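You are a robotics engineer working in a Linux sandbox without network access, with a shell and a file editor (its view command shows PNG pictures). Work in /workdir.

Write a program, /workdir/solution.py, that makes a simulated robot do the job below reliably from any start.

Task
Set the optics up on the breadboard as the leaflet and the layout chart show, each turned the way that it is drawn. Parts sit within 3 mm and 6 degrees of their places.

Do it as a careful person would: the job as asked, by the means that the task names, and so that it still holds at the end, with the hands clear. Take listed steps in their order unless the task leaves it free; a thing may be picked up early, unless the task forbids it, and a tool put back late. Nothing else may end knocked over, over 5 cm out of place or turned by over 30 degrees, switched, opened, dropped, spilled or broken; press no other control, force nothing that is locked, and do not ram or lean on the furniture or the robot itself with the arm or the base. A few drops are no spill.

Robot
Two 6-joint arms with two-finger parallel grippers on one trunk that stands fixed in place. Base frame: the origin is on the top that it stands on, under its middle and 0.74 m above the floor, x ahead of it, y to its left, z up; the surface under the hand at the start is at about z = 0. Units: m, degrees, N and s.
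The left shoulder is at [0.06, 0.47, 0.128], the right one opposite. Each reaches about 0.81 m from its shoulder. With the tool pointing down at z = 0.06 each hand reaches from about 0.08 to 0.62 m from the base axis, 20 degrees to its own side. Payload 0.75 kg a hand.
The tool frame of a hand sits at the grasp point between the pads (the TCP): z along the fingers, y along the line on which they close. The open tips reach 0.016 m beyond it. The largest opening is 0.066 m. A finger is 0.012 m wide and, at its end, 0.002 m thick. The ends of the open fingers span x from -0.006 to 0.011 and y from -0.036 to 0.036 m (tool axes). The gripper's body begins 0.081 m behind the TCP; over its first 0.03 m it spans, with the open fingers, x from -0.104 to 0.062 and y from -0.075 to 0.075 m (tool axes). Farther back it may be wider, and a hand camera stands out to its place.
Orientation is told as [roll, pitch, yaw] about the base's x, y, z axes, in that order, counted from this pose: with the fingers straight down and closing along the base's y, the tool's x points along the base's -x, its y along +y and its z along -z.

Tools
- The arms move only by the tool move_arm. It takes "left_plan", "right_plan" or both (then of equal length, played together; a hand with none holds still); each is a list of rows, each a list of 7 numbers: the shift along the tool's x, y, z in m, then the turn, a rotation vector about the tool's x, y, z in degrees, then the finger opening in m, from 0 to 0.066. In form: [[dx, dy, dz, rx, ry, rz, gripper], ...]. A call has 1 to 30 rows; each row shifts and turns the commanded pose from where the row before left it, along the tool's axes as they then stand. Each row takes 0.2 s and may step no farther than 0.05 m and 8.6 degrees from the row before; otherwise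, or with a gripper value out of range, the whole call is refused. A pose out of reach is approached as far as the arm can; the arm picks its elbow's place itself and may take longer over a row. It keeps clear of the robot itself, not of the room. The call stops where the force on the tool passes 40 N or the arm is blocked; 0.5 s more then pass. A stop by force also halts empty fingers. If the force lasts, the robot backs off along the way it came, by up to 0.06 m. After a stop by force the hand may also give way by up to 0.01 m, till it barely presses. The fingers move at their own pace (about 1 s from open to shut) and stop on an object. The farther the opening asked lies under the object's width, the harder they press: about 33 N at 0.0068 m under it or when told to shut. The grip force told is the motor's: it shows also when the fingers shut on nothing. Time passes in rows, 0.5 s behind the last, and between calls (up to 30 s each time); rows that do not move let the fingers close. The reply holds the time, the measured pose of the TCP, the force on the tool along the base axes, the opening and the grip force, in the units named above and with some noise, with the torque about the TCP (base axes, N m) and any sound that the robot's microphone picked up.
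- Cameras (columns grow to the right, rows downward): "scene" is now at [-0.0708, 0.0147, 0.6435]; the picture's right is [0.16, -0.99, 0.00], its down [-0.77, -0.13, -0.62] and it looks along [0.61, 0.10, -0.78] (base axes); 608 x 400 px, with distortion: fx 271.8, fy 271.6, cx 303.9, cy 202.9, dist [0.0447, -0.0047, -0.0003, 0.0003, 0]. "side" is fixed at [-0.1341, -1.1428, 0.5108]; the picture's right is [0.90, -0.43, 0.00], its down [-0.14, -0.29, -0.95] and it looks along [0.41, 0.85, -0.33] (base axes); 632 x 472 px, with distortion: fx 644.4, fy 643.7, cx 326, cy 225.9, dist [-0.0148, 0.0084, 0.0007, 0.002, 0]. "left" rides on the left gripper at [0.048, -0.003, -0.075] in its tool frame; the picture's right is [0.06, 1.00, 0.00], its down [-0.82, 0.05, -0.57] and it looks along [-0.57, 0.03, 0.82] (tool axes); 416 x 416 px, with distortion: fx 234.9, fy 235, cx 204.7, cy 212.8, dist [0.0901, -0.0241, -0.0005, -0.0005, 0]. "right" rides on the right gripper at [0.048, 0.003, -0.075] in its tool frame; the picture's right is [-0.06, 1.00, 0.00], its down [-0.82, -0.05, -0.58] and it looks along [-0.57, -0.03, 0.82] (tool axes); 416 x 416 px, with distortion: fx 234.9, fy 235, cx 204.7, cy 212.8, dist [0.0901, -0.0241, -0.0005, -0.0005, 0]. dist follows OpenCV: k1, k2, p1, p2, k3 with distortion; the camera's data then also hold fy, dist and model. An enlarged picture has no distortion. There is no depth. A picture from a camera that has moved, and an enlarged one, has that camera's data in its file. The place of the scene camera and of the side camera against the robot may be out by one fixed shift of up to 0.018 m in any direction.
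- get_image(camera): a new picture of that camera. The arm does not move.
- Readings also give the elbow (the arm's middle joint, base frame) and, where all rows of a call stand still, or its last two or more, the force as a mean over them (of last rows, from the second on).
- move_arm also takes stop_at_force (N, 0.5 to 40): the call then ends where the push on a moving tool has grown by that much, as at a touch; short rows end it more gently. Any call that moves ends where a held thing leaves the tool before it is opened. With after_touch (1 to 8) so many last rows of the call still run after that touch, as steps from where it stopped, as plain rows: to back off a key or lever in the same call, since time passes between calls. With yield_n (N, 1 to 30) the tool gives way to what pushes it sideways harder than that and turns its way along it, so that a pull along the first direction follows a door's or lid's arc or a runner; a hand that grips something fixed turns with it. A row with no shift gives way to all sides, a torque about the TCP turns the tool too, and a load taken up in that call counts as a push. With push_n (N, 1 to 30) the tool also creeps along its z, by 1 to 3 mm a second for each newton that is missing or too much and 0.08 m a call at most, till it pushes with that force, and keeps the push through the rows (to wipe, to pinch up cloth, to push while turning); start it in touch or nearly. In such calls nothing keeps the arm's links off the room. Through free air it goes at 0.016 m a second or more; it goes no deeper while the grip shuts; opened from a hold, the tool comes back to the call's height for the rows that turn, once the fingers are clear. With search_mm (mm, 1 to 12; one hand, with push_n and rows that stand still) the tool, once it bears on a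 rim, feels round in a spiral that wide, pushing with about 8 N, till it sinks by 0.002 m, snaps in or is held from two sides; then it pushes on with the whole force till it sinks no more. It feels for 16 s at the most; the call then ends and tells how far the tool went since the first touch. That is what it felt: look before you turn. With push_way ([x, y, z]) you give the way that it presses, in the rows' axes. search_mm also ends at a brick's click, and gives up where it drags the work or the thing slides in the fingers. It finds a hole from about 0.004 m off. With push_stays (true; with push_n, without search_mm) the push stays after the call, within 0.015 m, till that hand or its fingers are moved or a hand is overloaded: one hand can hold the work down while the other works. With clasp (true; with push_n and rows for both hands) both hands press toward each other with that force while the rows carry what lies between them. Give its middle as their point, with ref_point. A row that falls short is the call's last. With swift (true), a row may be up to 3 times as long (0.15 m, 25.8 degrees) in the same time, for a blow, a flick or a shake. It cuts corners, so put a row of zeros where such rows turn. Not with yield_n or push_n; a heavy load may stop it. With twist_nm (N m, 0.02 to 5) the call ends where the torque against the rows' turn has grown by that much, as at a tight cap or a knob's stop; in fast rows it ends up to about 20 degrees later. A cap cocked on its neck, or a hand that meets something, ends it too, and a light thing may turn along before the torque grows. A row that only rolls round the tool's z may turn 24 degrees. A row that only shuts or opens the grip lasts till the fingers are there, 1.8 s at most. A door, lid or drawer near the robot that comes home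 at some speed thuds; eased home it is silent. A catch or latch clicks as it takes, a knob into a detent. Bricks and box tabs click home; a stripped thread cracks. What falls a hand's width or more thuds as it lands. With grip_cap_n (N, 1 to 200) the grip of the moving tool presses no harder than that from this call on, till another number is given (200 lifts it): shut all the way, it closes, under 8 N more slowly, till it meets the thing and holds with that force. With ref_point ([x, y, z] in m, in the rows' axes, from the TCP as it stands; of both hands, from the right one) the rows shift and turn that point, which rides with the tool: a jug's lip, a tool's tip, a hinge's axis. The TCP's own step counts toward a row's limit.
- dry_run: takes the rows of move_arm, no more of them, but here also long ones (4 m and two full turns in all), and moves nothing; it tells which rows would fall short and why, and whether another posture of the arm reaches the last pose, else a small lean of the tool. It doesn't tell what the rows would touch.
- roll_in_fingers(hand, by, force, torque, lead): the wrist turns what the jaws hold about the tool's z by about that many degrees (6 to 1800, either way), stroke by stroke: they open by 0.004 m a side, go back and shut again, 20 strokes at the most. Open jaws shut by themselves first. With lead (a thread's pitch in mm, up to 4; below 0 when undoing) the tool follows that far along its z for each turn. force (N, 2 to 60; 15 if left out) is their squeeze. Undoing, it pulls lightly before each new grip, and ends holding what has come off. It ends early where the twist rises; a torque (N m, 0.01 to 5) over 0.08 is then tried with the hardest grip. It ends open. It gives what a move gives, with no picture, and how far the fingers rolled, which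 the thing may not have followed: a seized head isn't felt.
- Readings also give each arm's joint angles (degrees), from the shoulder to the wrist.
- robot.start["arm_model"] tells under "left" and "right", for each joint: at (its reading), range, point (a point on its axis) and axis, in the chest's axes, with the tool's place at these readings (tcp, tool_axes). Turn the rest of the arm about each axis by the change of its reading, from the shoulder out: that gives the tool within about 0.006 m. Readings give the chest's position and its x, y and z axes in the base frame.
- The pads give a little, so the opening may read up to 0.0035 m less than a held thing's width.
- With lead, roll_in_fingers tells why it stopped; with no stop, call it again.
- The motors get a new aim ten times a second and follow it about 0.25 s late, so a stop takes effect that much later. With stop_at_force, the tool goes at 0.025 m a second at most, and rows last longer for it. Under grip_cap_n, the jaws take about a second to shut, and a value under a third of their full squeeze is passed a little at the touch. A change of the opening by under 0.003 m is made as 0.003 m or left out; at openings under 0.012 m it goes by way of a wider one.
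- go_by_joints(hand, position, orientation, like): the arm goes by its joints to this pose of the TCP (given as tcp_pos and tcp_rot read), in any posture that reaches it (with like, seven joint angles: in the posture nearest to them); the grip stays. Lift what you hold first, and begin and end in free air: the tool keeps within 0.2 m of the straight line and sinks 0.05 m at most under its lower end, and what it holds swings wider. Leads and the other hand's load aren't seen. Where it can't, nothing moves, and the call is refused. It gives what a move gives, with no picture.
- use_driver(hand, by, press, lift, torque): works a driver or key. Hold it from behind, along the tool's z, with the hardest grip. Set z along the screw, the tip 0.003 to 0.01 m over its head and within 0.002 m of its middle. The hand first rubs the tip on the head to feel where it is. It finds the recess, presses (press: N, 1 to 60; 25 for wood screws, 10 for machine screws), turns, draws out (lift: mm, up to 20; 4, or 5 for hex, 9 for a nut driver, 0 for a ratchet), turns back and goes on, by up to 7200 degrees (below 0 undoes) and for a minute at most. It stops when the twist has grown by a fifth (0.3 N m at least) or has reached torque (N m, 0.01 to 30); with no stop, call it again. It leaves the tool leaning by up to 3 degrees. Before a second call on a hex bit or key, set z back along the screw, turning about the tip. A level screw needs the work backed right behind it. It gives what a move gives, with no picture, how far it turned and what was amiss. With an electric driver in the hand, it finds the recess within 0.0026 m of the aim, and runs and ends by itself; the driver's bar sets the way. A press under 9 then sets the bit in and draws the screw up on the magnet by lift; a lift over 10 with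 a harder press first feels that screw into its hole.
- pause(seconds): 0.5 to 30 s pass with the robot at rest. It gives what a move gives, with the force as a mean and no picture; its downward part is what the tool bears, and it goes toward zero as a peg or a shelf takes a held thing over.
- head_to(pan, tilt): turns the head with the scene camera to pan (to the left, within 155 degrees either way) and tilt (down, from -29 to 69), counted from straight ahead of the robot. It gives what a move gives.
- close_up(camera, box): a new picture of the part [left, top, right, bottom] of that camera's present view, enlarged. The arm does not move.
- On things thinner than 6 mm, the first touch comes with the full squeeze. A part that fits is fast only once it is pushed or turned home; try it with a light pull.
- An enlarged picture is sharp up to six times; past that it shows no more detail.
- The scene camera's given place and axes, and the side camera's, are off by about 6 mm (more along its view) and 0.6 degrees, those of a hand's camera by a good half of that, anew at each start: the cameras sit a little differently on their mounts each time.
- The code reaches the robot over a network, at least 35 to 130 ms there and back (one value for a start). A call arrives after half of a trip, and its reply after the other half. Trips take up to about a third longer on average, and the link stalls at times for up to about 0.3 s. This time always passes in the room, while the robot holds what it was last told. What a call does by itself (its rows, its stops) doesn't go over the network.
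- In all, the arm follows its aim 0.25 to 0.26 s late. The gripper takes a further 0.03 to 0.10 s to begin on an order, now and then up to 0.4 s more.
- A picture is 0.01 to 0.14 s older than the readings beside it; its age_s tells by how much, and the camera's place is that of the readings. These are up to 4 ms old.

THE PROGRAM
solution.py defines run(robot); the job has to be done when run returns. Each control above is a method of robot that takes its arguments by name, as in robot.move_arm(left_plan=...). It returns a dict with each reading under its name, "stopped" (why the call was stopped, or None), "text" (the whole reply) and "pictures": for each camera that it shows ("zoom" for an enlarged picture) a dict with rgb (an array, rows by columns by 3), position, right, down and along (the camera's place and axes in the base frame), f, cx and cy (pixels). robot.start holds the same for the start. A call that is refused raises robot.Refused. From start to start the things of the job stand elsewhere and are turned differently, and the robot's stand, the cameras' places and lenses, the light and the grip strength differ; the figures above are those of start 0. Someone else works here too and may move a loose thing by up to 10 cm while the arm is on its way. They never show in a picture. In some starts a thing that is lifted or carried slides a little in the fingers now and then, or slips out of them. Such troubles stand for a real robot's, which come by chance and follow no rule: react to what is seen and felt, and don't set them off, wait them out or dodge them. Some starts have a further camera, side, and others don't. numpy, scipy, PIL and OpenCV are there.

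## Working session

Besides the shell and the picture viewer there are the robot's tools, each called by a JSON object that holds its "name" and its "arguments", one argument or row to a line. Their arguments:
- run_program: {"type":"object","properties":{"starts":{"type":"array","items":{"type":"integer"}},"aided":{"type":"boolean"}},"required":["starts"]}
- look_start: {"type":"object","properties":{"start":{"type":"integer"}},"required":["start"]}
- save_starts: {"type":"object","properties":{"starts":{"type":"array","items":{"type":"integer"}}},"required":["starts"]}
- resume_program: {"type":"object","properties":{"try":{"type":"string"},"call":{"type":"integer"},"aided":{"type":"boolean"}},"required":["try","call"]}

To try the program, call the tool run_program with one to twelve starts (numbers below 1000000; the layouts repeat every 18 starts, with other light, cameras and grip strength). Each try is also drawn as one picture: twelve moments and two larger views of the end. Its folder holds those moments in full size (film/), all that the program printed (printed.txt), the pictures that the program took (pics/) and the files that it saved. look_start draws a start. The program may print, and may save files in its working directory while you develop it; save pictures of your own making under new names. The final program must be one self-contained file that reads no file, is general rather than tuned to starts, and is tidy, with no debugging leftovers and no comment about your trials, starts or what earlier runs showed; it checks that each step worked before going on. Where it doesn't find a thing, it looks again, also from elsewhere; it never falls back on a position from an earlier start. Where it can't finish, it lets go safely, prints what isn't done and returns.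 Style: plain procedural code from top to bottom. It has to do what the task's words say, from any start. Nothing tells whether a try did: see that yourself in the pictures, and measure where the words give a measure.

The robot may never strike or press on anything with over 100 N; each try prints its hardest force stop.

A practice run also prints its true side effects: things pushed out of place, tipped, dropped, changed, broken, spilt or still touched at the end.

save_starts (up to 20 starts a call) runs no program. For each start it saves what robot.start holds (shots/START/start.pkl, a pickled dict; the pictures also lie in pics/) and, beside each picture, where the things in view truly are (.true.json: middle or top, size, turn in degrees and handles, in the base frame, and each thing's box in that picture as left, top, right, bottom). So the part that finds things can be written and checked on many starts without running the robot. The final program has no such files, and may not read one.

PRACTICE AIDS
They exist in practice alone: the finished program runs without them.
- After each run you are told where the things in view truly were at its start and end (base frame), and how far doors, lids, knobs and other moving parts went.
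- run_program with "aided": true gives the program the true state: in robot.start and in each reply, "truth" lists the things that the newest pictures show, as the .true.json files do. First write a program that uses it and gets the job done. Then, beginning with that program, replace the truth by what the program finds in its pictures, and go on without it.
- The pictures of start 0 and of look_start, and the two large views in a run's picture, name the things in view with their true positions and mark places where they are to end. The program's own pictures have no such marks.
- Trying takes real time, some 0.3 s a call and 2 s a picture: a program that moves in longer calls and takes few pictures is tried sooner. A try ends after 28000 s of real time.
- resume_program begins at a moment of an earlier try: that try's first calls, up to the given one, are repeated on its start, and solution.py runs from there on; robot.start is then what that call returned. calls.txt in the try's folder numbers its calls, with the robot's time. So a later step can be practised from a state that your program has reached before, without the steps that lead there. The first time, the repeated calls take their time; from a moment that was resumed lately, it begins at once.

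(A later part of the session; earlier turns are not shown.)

```bash
cd /workdir; ls; ls src lab; wc -l src/*.py; cat lab/build.py; cat lab/wrapper.py
```

```text
dev
lab
mont.py
pics
runs
shots
solution.py
src
start0
lab:
__pycache__
build.py
data.py
ds.py
ds1.py
ds2.py
e2.py
easel.py
ed.py
g1.py
g2.py
g3.py
g4.py
gt.py
gt0.pkl
gt1.pkl
gt2.pkl
gt3.pkl
gt4.pkl
gt5.pkl
gt6.pkl
gt7.pkl
gt8.pkl
gt9.pkl
harness.py
jam.py
l.sh
m.py
mem.py
p1.py
p2.py
r.py
refit.py
resume.sh
s1.py
s10.py
s11.py
s12.py
s13.py
s2.py
s3.py
s4.py
s5.py
s6.py
s7.py
s8.py
s9.py
solution_v1.py
solution_v2.py
t1.py
t2.py
t3.py
t4.py
wrapper.py

src:
__pycache__
a_geo.py
b_shapes.py
c_models.py
d_arm.py
e_vision.py
f_calibrate.py
g_find.py
h_survey.py
i_plan.py
j_act.py
   107 src/a_geo.py
   145 src/b_shapes.py
   236 src/c_models.py
   356 src/d_arm.py
   221 src/e_vision.py
   190 src/f_calibrate.py
   401 src/g_find.py
   131 src/h_survey.py
   315 src/i_plan.py
   393 src/j_act.py
  2495 total
import glob,re
out=[]
for f in sorted(glob.glob('/workdir/src/[a-j]_*.py')):
    lines=[l for l in open(f).read().split('\n') if not re.match(r'from [a-j]_\w+ import',l) and not re.search(r'\b(TRACE|SNAP|RAW)\(',l) and l.strip()!="before = arm['q'], arm['aim']"]
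    out.append('\n'.join(lines).strip('\n'))
s='\n\n\n'.join(out)+'\n'
s=s.replace("def run(robot):\n    rig = new_rig(robot)\n    work(rig)\n\n\ndef work(rig):\n    checked = False\n","def run(robot):\n    rig, checked = new_rig(robot), False\n")
open('/workdir/solution.py','w').write(s)
print(len(s.split('\n')),'lines; long:',[i+1 for i,l in enumerate(s.split('\n')) if len(l)>120])
compile(s,'s','exec')
import sys; sys.path.insert(0,'/workdir/lab')
from harness import *
from j_act import *
def run(robot):
    tee();rig=new_rig(Proxy(robot))
    try: work(rig)
    except SystemError: print('WATCHDOG')
    log('END',round(time.time()-S['t0']))
```

```bash
cd /workdir; python lab/build.py; cp solution.py lab/solution_v3.py; sed -n 1,500p solution.py
```

```text
2459 lines; long: []
"""Sets the optics up on the breadboard, step by step as the leaflet shows.

The program carries shape models of the bench and of the parts. It fits them to the camera pictures, plans
collision-free pick-and-place moves among them, and checks every move by sight.

Lengths are in metres, except in the model tables, which are in millimetres. Poses are 4 x 4 matrices in the
frame of the breadboard: the origin is on the table under its middle, x points away from the robot, y to the left.
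"""
import re
from collections import Counter
from functools import lru_cache

import cv2
import numpy as np
from scipy import ndimage
from scipy.optimize import least_squares
from scipy.sparse.csgraph import dijkstra
from scipy.spatial import ConvexHull
from scipy.spatial.distance import cdist
from scipy.spatial.transform import Rotation

MM = 0.001


# ---------------------------------------------------------------------------------------------------- poses

def pose(rotation, place=(0, 0, 0)):
    """A pose, or a stack of poses, from rotation matrices and places."""
    T = np.zeros(np.broadcast_shapes(np.shape(rotation)[:-2], np.shape(place)[:-1]) + (4, 4))
    T[..., :3, :3], T[..., :3, 3], T[..., 3, 3] = rotation, place, 1
    return T


def shift(x=0.0, y=0.0, z=0.0):
    return pose(np.eye(3), np.stack(np.broadcast_arrays(x, y, z), -1))


def spin(axis, radians):
    """Rotation matrices about the axis 'x', 'y' or 'z'."""
    k = 'xyz'.index(axis)
    i, j = (k + 1) % 3, (k + 2) % 3
    R = np.zeros(np.shape(radians) + (3, 3))
    R[..., k, k] = 1
    R[..., i, i] = R[..., j, j] = np.cos(radians)
    R[..., j, i], R[..., i, j] = np.sin(radians), -np.sin(radians)
    return R


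def turn(axis, degrees):
    return pose(spin(axis, np.radians(degrees)))


def inverse(T):
    R = np.swapaxes(T[..., :3, :3], -1, -2)
    return pose(R, -(R @ T[..., :3, 3:])[..., 0])


def carry(T, points):
    """The points (a table, or a single one) as the pose or poses carry them."""
    place = T[..., :3, 3] if np.ndim(points) == 1 else T[..., None, :3, 3]
    return points @ np.swapaxes(T[..., :3, :3], -1, -2) + place


def nudge(step):
    """The pose that belongs to a shift and a rotation vector."""
    return pose(Rotation.from_rotvec(step[..., 3:]).as_matrix(), step[..., :3])


def gap(A, B):
    """The shift and the rotation vector that lead from A to B, in the axes of A."""
    D = inverse(A) @ B
    return np.concatenate([D[..., :3, 3], Rotation.from_matrix(D[..., :3, :3]).as_rotvec()], -1)


def length(vectors):
    return np.linalg.norm(vectors, axis=-1)


def unit(vectors):
    return vectors / (length(vectors)[..., None] + 1e-12)


def lattice(*axes):
    """All combinations of the given values, one in each row."""
    return np.stack(np.meshgrid(*axes, indexing='ij'), -1).reshape(-1, len(axes))


def spread(reach, step):
    """Values from -reach to reach, zero among them."""
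    count = round(reach / step)
    return np.arange(-count, count + 1) * step


def directions(count):
    """Unit vectors spread evenly over the sphere."""
    k = np.arange(count) + 0.5
    z, around = 1 - 2 * k / count, k * np.pi * (3 - 5 ** 0.5)
    return np.c_[np.sqrt(1 - z * z) * np.cos(around), np.sqrt(1 - z * z) * np.sin(around), z]


def heading(way):
    """Poses whose z axis points along the given directions."""
    return pose(spin('z', np.arctan2(way[..., 1], way[..., 0])) @ spin('y', np.arccos(unit(way)[..., 2])))


def stack(poses):
    return poses.reshape(-1, 4, 4)


# --------------------------------------------------------------------------------------------------- shapes
# A model is made of pieces: convex solids, and flat marks that are painted on them.

FAR = 0.06


def solid(corners, paint):
    return dict(points=np.array(corners, float) * MM, paint=paint, facing=None)


def box(centre, size, paint, chamfer=0.0):
    signs = lattice((-1, 1), (-1, 1), (-1, 1))
    corners = np.concatenate([signs * (np.array(size) / 2 - chamfer * (1 - row)) for row in np.eye(3)])
    return solid(np.unique(corners, axis=0) + centre, paint)


def circle(axis, centre, diameter, sides):
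    angles = np.arange(sides) * 2 * np.pi / sides
    radius = diameter / 2 * (1 + (np.pi / sides) ** 2 / 3)
    rim = np.c_[np.zeros(sides), radius * np.cos(angles), radius * np.sin(angles)]
    return np.roll(rim, 'xyz'.index(axis), axis=1) + centre


def rod(axis, centre, diameter, span, paint, sides=20):
    along = np.eye(3)['xyz'.index(axis)] * span / 2
    rim = circle(axis, centre, diameter, sides)
    return solid(np.r_[rim - along, rim + along], paint)


def mark(outline, facing, paint):
    return dict(points=np.array(outline, float) * MM, paint=paint, facing=np.array(facing, float))


def spot(axis, side, centre, diameter, paint, sides=16):
    return mark(circle(axis, centre, diameter, sides), side * np.eye(3)['xyz'.index(axis)], paint)


def patch(x, y, z, dx, dy, paint):
    corners = [[x + a * dx / 2, y + b * dy / 2, z] for a, b in ((-1, -1), (1, -1), (1, 1), (-1, 1))]
    return mark(corners, (0, 0, 1), paint)


def edges_of(pieces, spacing):
    """Points along all edges, each with the edge's direction and the normals of the faces beside it."""
    lines = []
    for piece in pieces:
        points, facing = piece['points'], piece['facing']
        if facing is not None:
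            lines += [np.r_[a, b, facing, facing] for a, b in zip(points, np.roll(points, -1, 0))]
            continue
        hull = ConvexHull(points)
        normal = hull.equations[:, :3]
        for i, (corners, beside) in enumerate(zip(hull.simplices, hull.neighbors)):
            for c, j in enumerate(beside):
                if j > i and normal[i] @ normal[j] < 0.9999:
                    lines.append(np.r_[points[np.delete(corners, c)].ravel(), normal[i], normal[j]])
    start, end, left, right = np.split(np.array(lines), 4, axis=1)
    count = np.maximum(1, np.round(length(end - start) / spacing)).astype(int)
    k = np.repeat(np.arange(len(count)), count)
    along = np.concatenate([(np.arange(n) + 0.5) / n for n in count])
    bend = (left * right).sum(1)[k]
    painted = bend > 0.99999
    return dict(at=start[k] + along[:, None] * (end - start)[k], way=unit(end - start)[k], left=left[k],
                right=right[k], sharp=painted | (bend < 0.75), lift=left[k] * painted[:, None] * 0.0015,
                weight=(length(end - start) / count / MM)[k])


def skin_of(pieces, spacing):
    """Points scattered over all faces, each with its normal, its paint and the area that it stands for."""
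    random = np.random.default_rng(0)
    at, normal, paint = np.zeros((0, 3)), np.zeros((0, 3)), np.zeros(0, str)
    for piece in pieces:
        points = piece['points']
        if piece['facing'] is None:
            hull = ConvexHull(points)
            triangles, facing = points[hull.simplices], hull.equations[:, :3]
        else:
            triangles = np.stack([points, np.roll(points, 1, 0), 0 * points + points.mean(0)], 1)
            facing = np.tile(piece['facing'], (len(points), 1))
        area = np.cumsum(length(np.cross(triangles[:, 1] - triangles[:, 0], triangles[:, 2] - triangles[:, 0]))) / 2
        k = np.searchsorted(area, np.arange(spacing ** 2 / 2, area[-1], spacing ** 2))
        new = np.einsum('ij,ijk->ik', random.dirichlet(np.ones(3), len(k)), triangles[k])
        keep = np.ones(len(at), bool)
        if piece['facing'] is not None:
            outline = ConvexHull(np.r_[points - 0.002 * piece['facing'], points + 0.002 * piece['facing']])
            keep = (at @ outline.equations[:, :3].T + outline.equations[:, 3]).max(1) > 0
        at, normal = np.r_[at[keep], new], np.r_[normal[keep], facing[k]]
        paint = np.r_[paint[keep], [piece['paint']] * len(k)]
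    return dict(at=at, normal=normal, paint=paint, weight=(spacing / MM) ** 2)


def distance_grid(solids, faces, step):
    """Signed distances to the solids on a grid that reaches FAR beyond them."""
    corners = np.concatenate(solids)
    origin = corners.min(0) - FAR
    grid = np.full(np.ceil((corners.max(0) + FAR - origin) / step).astype(int) + 1, FAR, 'f4')
    for points, planes in zip(solids, faces):
        first = ((points.min(0) - origin) / step).astype(int) - 4
        last = ((points.max(0) - origin) / step).astype(int) + 6
        x, y, z = np.ix_(*[origin[i] + step * np.arange(first[i], last[i]) for i in range(3)])
        block = grid[tuple(map(slice, first, last))]
        away = np.full(block.shape, -FAR)
        for a, b, c, d in planes:
            np.maximum(away, a * x + b * y + (c * z + d), out=away)
        np.minimum(block, away, out=block)
    rough = ndimage.distance_transform_edt(grid > step / 2) * step
    return dict(grid=np.where(rough > 2.5 * step, rough, grid).clip(None, FAR).astype('f4'), origin=origin, step=step)


def build(pieces, spacing=0.002):
    """Everything that seeing and planning need to know about a shape."""
    solids = [piece['points'] for piece in pieces if piece['facing'] is None]
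    faces = [np.unique(ConvexHull(points).equations.round(6) + 0.0, axis=0) for points in solids]
    corners = np.concatenate(solids)
    centre = (corners.min(0) + corners.max(0)) / 2
    middles = np.array([points.mean(0) for points in solids])
    return dict(pieces=pieces, faces=faces, middles=middles, corners=corners, centre=centre,
                radii=np.array([length(points - middle).max() for points, middle in zip(solids, middles)]),
                radius=length(corners - centre).max(), edges=edges_of(pieces, spacing),
                skin=skin_of(pieces, 1.5 * spacing), **distance_grid(solids, faces, spacing))


def distance(model, points):
    """How far points in the model's frame lie outside it, up to FAR."""
    cells = (points - model['origin']) / model['step']
    within = ((cells > 0) & (cells < np.array(model['grid'].shape) - 1)).all(-1)
    away = np.full(within.shape, FAR)
    away[within] = ndimage.map_coordinates(model['grid'], cells[within].T, order=1, prefilter=False)
    return away


def shadowed(model, points, eye):
    """Which points the model's solids hide from the eye, all in the model's frame."""
    hidden = np.zeros(len(points), bool)
    rays, toward = eye - points, eye - model['middles']
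    near = length(toward) ** 2 - (unit(rays) @ toward.T) ** 2 < model['radii'] ** 2
    for i in np.flatnonzero(near.any(0)):
        k, planes = np.flatnonzero(near[:, i] & ~hidden), model['faces'][i]
        slope = rays[k] @ planes[:, :3].T + 1e-12
        t = -(points[k] @ planes[:, :3].T + planes[:, 3] + 1e-4) / slope
        hidden[k] = np.where(slope < 0, t, 0).max(1).clip(0) < np.where(slope > 0, t, 1).min(1).clip(None, 1)
    return hidden


# -------------------------------------------------------------------------------------- the job and its things

# The leaflet's steps. For each part: its place on the layout chart (mm) and the way that it faces (degrees).
STEPS = [
    [('iris', 100, -40, 90), ('half-wave plate', 100, 30, 90), ('isolator', 100, 100, -90),
     ('fibre collimator', 100, 170, -90)],
    [('lens', 0, -100, 0), ('photodiode', 52, -100, 180), ('mirror', 100, -170, 135), ('mirror', -55, -170, 45)],
    [('quarter-wave plate', -55, 75, 90), ('filter', -55, 125, 90), ('mirror', -55, 175, -90)],
    [('vapour cell', -55, -8, 90), ('beam dump', -112, -100, 0), ('splitter cube', -55, -100, 0)],
    [('shield', -55, -8, 90)],
]
RINGS = {'iris': 'brass', 'half-wave plate': 'blue', 'quarter-wave plate': 'orange', 'lens': 'white'}
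POSTED = [*RINGS, 'fibre collimator', 'photodiode', 'mirror', 'beam dump']
TWO_FACED = [*RINGS, 'filter', 'vapour cell', 'splitter cube', 'shield']
FOUR_SIDED = ['filter', 'vapour cell']
TRAY_FLOOR = {'isolator': 69.6, 'filter': 64.8, 'splitter cube': 67.7, 'vapour cell': 68.7, 'shield': 67.8}

# How far the table reaches from the board's middle (m), and heights on the bench (mm).
TABLE = np.array([0.41, 0.65])
BOARD, RACK, HOLDER, COLLAR = 12.7, 7.9, 29.1, 21.8
# Post holders: place, height of the plate under them, and the way that the thumbscrew points.
HOLDERS = ([(x, y, BOARD, 1, 0) for x, y in
            ((100, 170), (100, 30), (100, -40), (100, -170), (-55, -170), (-55, 75), (-55, 175))]
           + [(x, -100, BOARD, 0, -1) for x in (52, 0, -112)]
           + [(44 * i, y - 35 * (-1) ** i, RACK, 0, (-1) ** i) for y in (-305, 305) for i in range(-2, 3)])
# Trays: place, height of the rim, size.
TRAYS = [(100, 100, 74.6, 31.4, 46.9, 10), (-55, 125, 69.8, 42, 22, 10), (-55, -100, 72.7, 36, 36.2, 10),
         (-55, -8, 72.8, 33.6, 76.1, 5.2)]
LABELS = [(71.2, 170.4, 35.4), (71.2, 100.2, 52.7), (71.2, 30.2, 52.7), (71.2, -39.8, 29.8), (64.3, -178, 41.2),
          (48.1, -61.9, 35.4), (0.3, -64, 29.8), (-26.6, -135.8, 29.8), (-83.7, 175.3, 41.2), (-83.7, 74.2, 52.7),
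          (-90.7, -174.1, 41.2), (-102.7, 124.4, 41.2), (-102.7, -4.8, 81.8), (-119.7, -64, 29.8)]
BEAM_LINES = [(100.2, 0, 3, 340), (-54.8, 2.5, 3, 345), (22.5, -170, 155, 3), (-31, -100, 162, 3)]


def bench_pieces():
    """The breadboard and the two racks, with their holders, trays and markings."""
    pieces = [box((0, 0, BOARD / 2), (280, 420, BOARD), 'steel', 0.8), box((-55, -8, 66.1), (42.6, 85, 3), 'black')]
    pieces += [box((0, y, RACK / 2), (240, 120, RACK), 'dark', 0.8) for y in (-305, 305)]
    for x, y, z, a, b in HOLDERS:
        pieces += [rod('z', (x, y, z + 2), 30, 4, 'steel'), rod('z', (x, y, z + HOLDER / 2), 24.3, HOLDER, 'black'),
                   spot('z', 1, (x, y, z + HOLDER - 0.3), 13.3, 'hollow'),
                   rod('x' if a else 'y', (x + a * 18.9, y + b * 18.9, z + 17.8), 10.6, 5.3, 'black', 8)]
    for x, y, z, dx, dy, dz in TRAYS:
        pieces += [rod('z', (x, y, BOARD + 1.7), 30.4, 3.4, 'steel'),
                   rod('z', (x, y, (BOARD + z - 6) / 2), 24.3, z - 6 - BOARD, 'steel'),
                   box((x, y, z - dz / 2), (dx, dy, dz), 'black'), patch(x, y, z, dx - 3.4, dy - 3.4, 'hollow')]
    pieces += [patch(x, y, BOARD, 12, width, 'white') for x, y, width in LABELS]
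    pieces += [patch(x, y, BOARD, dx, dy, 'red') for x, y, dx, dy in BEAM_LINES]
    for x, y in lattice(np.arange(-112.5, 113, 25), np.arange(-187.5, 188, 25)):
        uncovered = all(abs(x - a) > 10 or abs(y - b) > width / 2 + 4 for a, b, width in LABELS)
        if uncovered and all(np.hypot(x - holder[0], y - holder[1]) > 18 for holder in HOLDERS):
            pieces.append(spot('z', 1, (x, y, BOARD), 5.15, 'black', 8))
    return pieces


def both_ends(x, z, diameter, paint):
    return [spot('x', side, (side * x, 0, z), diameter, paint) for side in (1, -1)]


def head_pieces(kind):
    """What sits on top of a part's post."""
    if kind in RINGS:
        lever = [rod('z', (0, 0, 83.6), 3.7, 11.2, 'steel', 8)] if kind == 'iris' else []
        return [rod('x', (0, 0, 62.2), 37.1, 11.8, RINGS[kind], 28), box((0, 0, 44), (11.3, 13.2, 4), RINGS[kind]),
                *both_ends(5.9, 62.2, 24, 'glass'), *lever]
    if kind == 'fibre collimator':
        return [box((0, 0, 60.2), (12, 34, 36), 'green', 2.7), rod('x', (8.85, 0, 62), 17.7, 17.7, 'steel'),
                spot('x', 1, (17.7, 0, 62), 9.7, 'glass'), rod('x', (-7.8, 0, 62), 8.5, 15.6, 'black', 12)]
    if kind == 'photodiode':
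        return [box((-2, 0, 62.2), (20, 30, 40), 'red', 2), rod('x', (6.4, 0, 62.2), 21.2, 12.8, 'steel'),
                spot('x', 1, (12.8, 0, 62.2), 11.6, 'black'), rod('z', (-2.9, 0, 86.2), 8.7, 12.6, 'steel', 12)]
    if kind == 'beam dump':
        fins = [rod('x', (x, 0, 62.5), 30.8, 1.9, 'black') for x in range(-11, 10, 5)]
        return [*fins, rod('x', (-2.9, 0, 62.5), 20.5, 25.8, 'black'), rod('x', (13.3, 0, 62.5), 21.5, 7, 'bright'),
                spot('x', 1, (16.8, 0, 62.5), 11.6, 'black'), box((0, 0, 46), (14, 12, 8), 'black')]
    screws = [piece for s in (12, -12) for piece in
              (rod('x', (-22, s, 62 + s), 11.3, 7, 'black', 8), rod('x', (-16, s, 62 + s), 4.8, 5.5, 'brass', 10))]
    return [box((-10.6, 0, 62), (8, 38, 40), 'steel', 1.8), box((-1.6, 0, 63), (7, 36, 36), 'steel', 1.6),
            box((-4.3, 0, 42.5), (19.3, 16, 2), 'steel'), rod('x', (1.4, 0, 62), 28, 3.2, 'black'),
            spot('x', 1, (3, 0, 62), 25.6, 'glass', 20), *screws]


def part_pieces(kind):
    """A part in its own frame: the origin under its foot, z up, x the way that it faces."""
    if kind in POSTED:
        post = np.concatenate([circle('z', (0, 0, z), width, 20) for z, width in ((0.4, 10.8), (2, 12.4), (43, 12.4))])
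        return [solid(post, 'steel'), rod('z', (0, 0, 25), 20.8, 4.4, 'steel'), *head_pieces(kind)]
    if kind == 'isolator':
        arrow = [(-16.9, -2.8), (1.8, -2.8), (1.8, -8.9), (17, 0), (1.8, 8.9), (1.8, 2.8), (-16.9, 2.8)]
        return [box((0, 0, 13), (40, 26, 26), 'yellow', 1.5), rod('x', (0, 0, 13), 12.1, 46, 'steel', 12),
                mark([(x, y, 26) for x, y in arrow], (0, 0, 1), 'black')]
    if kind == 'splitter cube':
        diagonal = [(14, -11.5, 30), (-11.5, 14, 30), (-14, 11.5, 30), (11.5, -14, 30)]
        return [box((0, 0, 15), (30, 30, 30), 'purple', 1.5), mark(diagonal, (0, 0, 1), 'white'),
                *both_ends(15, 15, 16.8, 'black'), *[spot('y', s, (0, 15 * s, 15), 16.8, 'black') for s in (1, -1)]]
    if kind == 'vapour cell':
        caps = [box((x, 0, 14), (8, 28, 28), 'white', 1) for x in (31, -31)]
        return [rod('x', (0, 0, 14), 24.9, 56, 'glass'), *caps, *both_ends(35, 14, 17.6, 'black')]
    if kind == 'filter':
        return [box((0, 0, 18), (16, 36, 36), 'brown', 1.5), *both_ends(8, 18, 23.1, 'glass')]
    return [box((0, 0, 16.3), (82.8, 40.6, 32.6), 'grey'), *both_ends(41.4, 14, 8.2, 'black'),
            mark(patch(0, 0, 0, 79, 37, 'black')['points'] / MM, (0, 0, -1), 'black')]


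def finger_pieces():
    """One finger in the tool's frame, with its tip at y = 0."""
    sections = [(16.5, -1.8, 8.2, 0, 1.4), (-30, -19.3, 17.4, 4.9, 22.4), (-50, -29, 29, 6, 27), (-62, -29, 29, 6, 27)]
    corners = [(x, y, z) for z, x0, x1, y0, y1 in sections for x in (x0, x1) for y in (y0, y1)]
    return [solid(corners, 'black'), box((0, 16.5, -71.5), (40, 23, 19), 'black')]


@lru_cache(None)
def model_of(kind):
    if kind == 'bench':
        return build(bench_pieces(), 0.0025)
    if kind == 'easel':
        corners = [(x, y, z) for x, z in ((0, 0), (160, 265), (193, 0)) for y in (-210, 210)]
        return build([solid(corners, 'white')], 0.006)
    if kind == 'arm base':
        return build([rod('z', (0, 0, 6), 216, 12, 'black'), rod('z', (0, 0, 90), 128, 180, 'black'),
                      box((-120, 0, 35), (130, 130, 70), 'black')], 0.006)
    if kind == 'mast':
        return build([rod('z', (0, 0, 35), 120, 70, 'black'), rod('z', (-20, 0, 300), 104, 600, 'black')], 0.006)
    if kind == 'palm':
        return build([box((0, 0, -91), (64, 150, 20), 'black'), box((-70, 0, -123), (74, 46, 50), 'black'),
                      box((51, 0, -82), (24, 24, 26), 'black'), rod('z', (0, 0, -170), 84, 140, 'black')], 0.008)
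    if kind == 'left finger':
        return build(finger_pieces())
    if kind == 'right finger':
        return build([dict(piece, points=piece['points'] * (1, -1, 1)) for piece in finger_pieces()])
    return build(part_pieces(kind))


def body(kind, T, **more):
    """A thing at a pose."""
    return dict(kind=kind, model=model_of(kind), T=T, **more)


def middle_of(thing):
    return carry(thing['T'], thing['model']['centre'])


def plate_height(points):
    """The height of the table, the racks or the board under the points."""
    x, y = np.abs(points[..., 0]) / MM, np.abs(points[..., 1]) / MM
    return (BOARD * ((x < 140) & (y < 210)) + RACK * ((x < 120) & (np.abs(y - 305) < 60))) * MM


def seat_pose(kind, x, y, facing):
    """The pose of a part that is seated in the holder or tray at this place."""
    z = TRAY_FLOOR.get(kind, (BOARD if abs(y) < 210 else RACK) + HOLDER - COLLAR)
    return shift(x * MM, y * MM, z * MM) @ turn('z', facing)


GOALS = [dict(kind=kind, T=seat_pose(kind, x, y, facing), step=number, name=f'{kind} at ({x}, {y}) mm')
         for number, step in enumerate(STEPS) for kind, x, y, facing in step]


def twins(kind, T):
    """The pose and, for a part that is the same at both ends, the pose turned about."""
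    return T @ turn('z', np.array([0, 180] if kind in TWO_FACED else [0]))


def in_place(part, goal):
    """Whether the part is where the goal wants it."""
    if part['T'] is None or part['kind'] != goal['kind']:
        return False
    miss = gap(twins(goal['kind'], goal['T']), part['T'])
    return bool(((length(miss[:, :3]) < 0.003) & (length(miss[:, 3:]) < np.radians(4))).any())


def installed(part):
    return any(in_place(part, goal) for goal in GOALS)


def open_goals(rig):
    return [goal for goal in GOALS if not any(in_place(part, goal) for part in rig['parts'])]


def look_alikes(kind, T):
    """The poses in which a part looks just as it does in this one."""
    return T @ rolls_of(kind) if kind in FOUR_SIDED else twins(kind, T)


def righted(kind, T):
    """Of the poses in which a part looks the same, the one that is most nearly upright."""
    return max(look_alikes(kind, T), key=lambda alike: round(alike[2, 2], 6))


def lose(part, T):
    """Marks a part's place as unknown; T is where it was last."""
    part.update(T=None, last=T)


def regain(part, T):
    """Gives a part the pose in which it is seen: of all that look alike, the one nearest to its last."""
    poses = look_alikes(part['kind'], T)
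    part.update(T=poses[length(gap(part.get('last', T), poses)[:, 3:]).argmin()], mark=None)


@lru_cache(None)
def rolls_of(kind):
    """The turns that leave the outline of a box-like part, or of a part's head, as it is, beginning with none."""
    if kind in POSTED:
        return shift(z=0.062) @ turn('x', np.arange(0, 360, 90)) @ shift(z=-0.062)
    model, turns = model_of(kind), pose(Rotation.create_group('O').as_matrix())
    size, centre = np.ptp(model['corners'], axis=0), shift(*model['centre'])
    turns = turns[length(np.abs(turns[:, :3, :3]) @ size - size) < MM]
    return centre @ turns[np.argsort(-np.trace(turns, axis1=1, axis2=2))] @ inverse(centre)


@lru_cache(None)
def resting_ways(kind):
    """The directions in a part's frame that can point up when it rests on a flat top, upright first."""
    model = model_of(kind)
    solids = [piece['points'] for piece in model['pieces'] if piece['facing'] is None]
    weight_centre = np.average(model['middles'], axis=0, weights=[ConvexHull(points).volume for points in solids])
    flats, others = -ConvexHull(model['corners']).equations[:, :3], directions(2000)
    flat_height, other_height = [((weight_centre - model['corners']) @ ups.T).max(0) for ups in (flats, others)]
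    ways = [np.array([0, 0, 1.0])]
    for i in np.argsort(flat_height):
        steady = flat_height[i] <= other_height[others @ flats[i] > 0.98].min()
        if steady and (kind in POSTED or np.abs(flats[i]).max() > 0.99) and max(flats[i] @ way for way in ways) < 0.97:
            ways.append(flats[i])
    return np.array(ways)


def rested(kind, ways, facings):
    """Poses of a part with these ways up and these turns, its middle over the origin and its lowest point on z = 0."""
    model = model_of(kind)
    T = stack(turn('z', facings)[None] @ inverse(heading(ways))[:, None]) @ shift(*-model['centre'])
    T[:, 2, 3] -= carry(T, model['corners'])[..., 2].min(1)
    return T


# ----------------------------------------------------------------------------------------------- the arms

HANDS = {'left': 1, 'right': -1}
DOWN = turn('y', 180)
UPPER_ARM, FOREARM, WRIST = np.array([0.05955, 0, 0.3]), 0.3, 0.1997
FINGERTIP = np.array([3.2, 0, 16.5]) * MM
HAND_CAMERA = np.array([48, 0, -75]) * MM
WIDEST = 0.066
LOWEST = np.radians([-165, -95, 30, -160, 17, -163])
HIGHEST = np.radians([165, 63, 166, 160, 117, 163])
# How far each joint gives way per newton metre, and how far friction holds it back.
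SAG = np.radians([0, 0.135, 0.16, 0.68, 0.65, 0])
```

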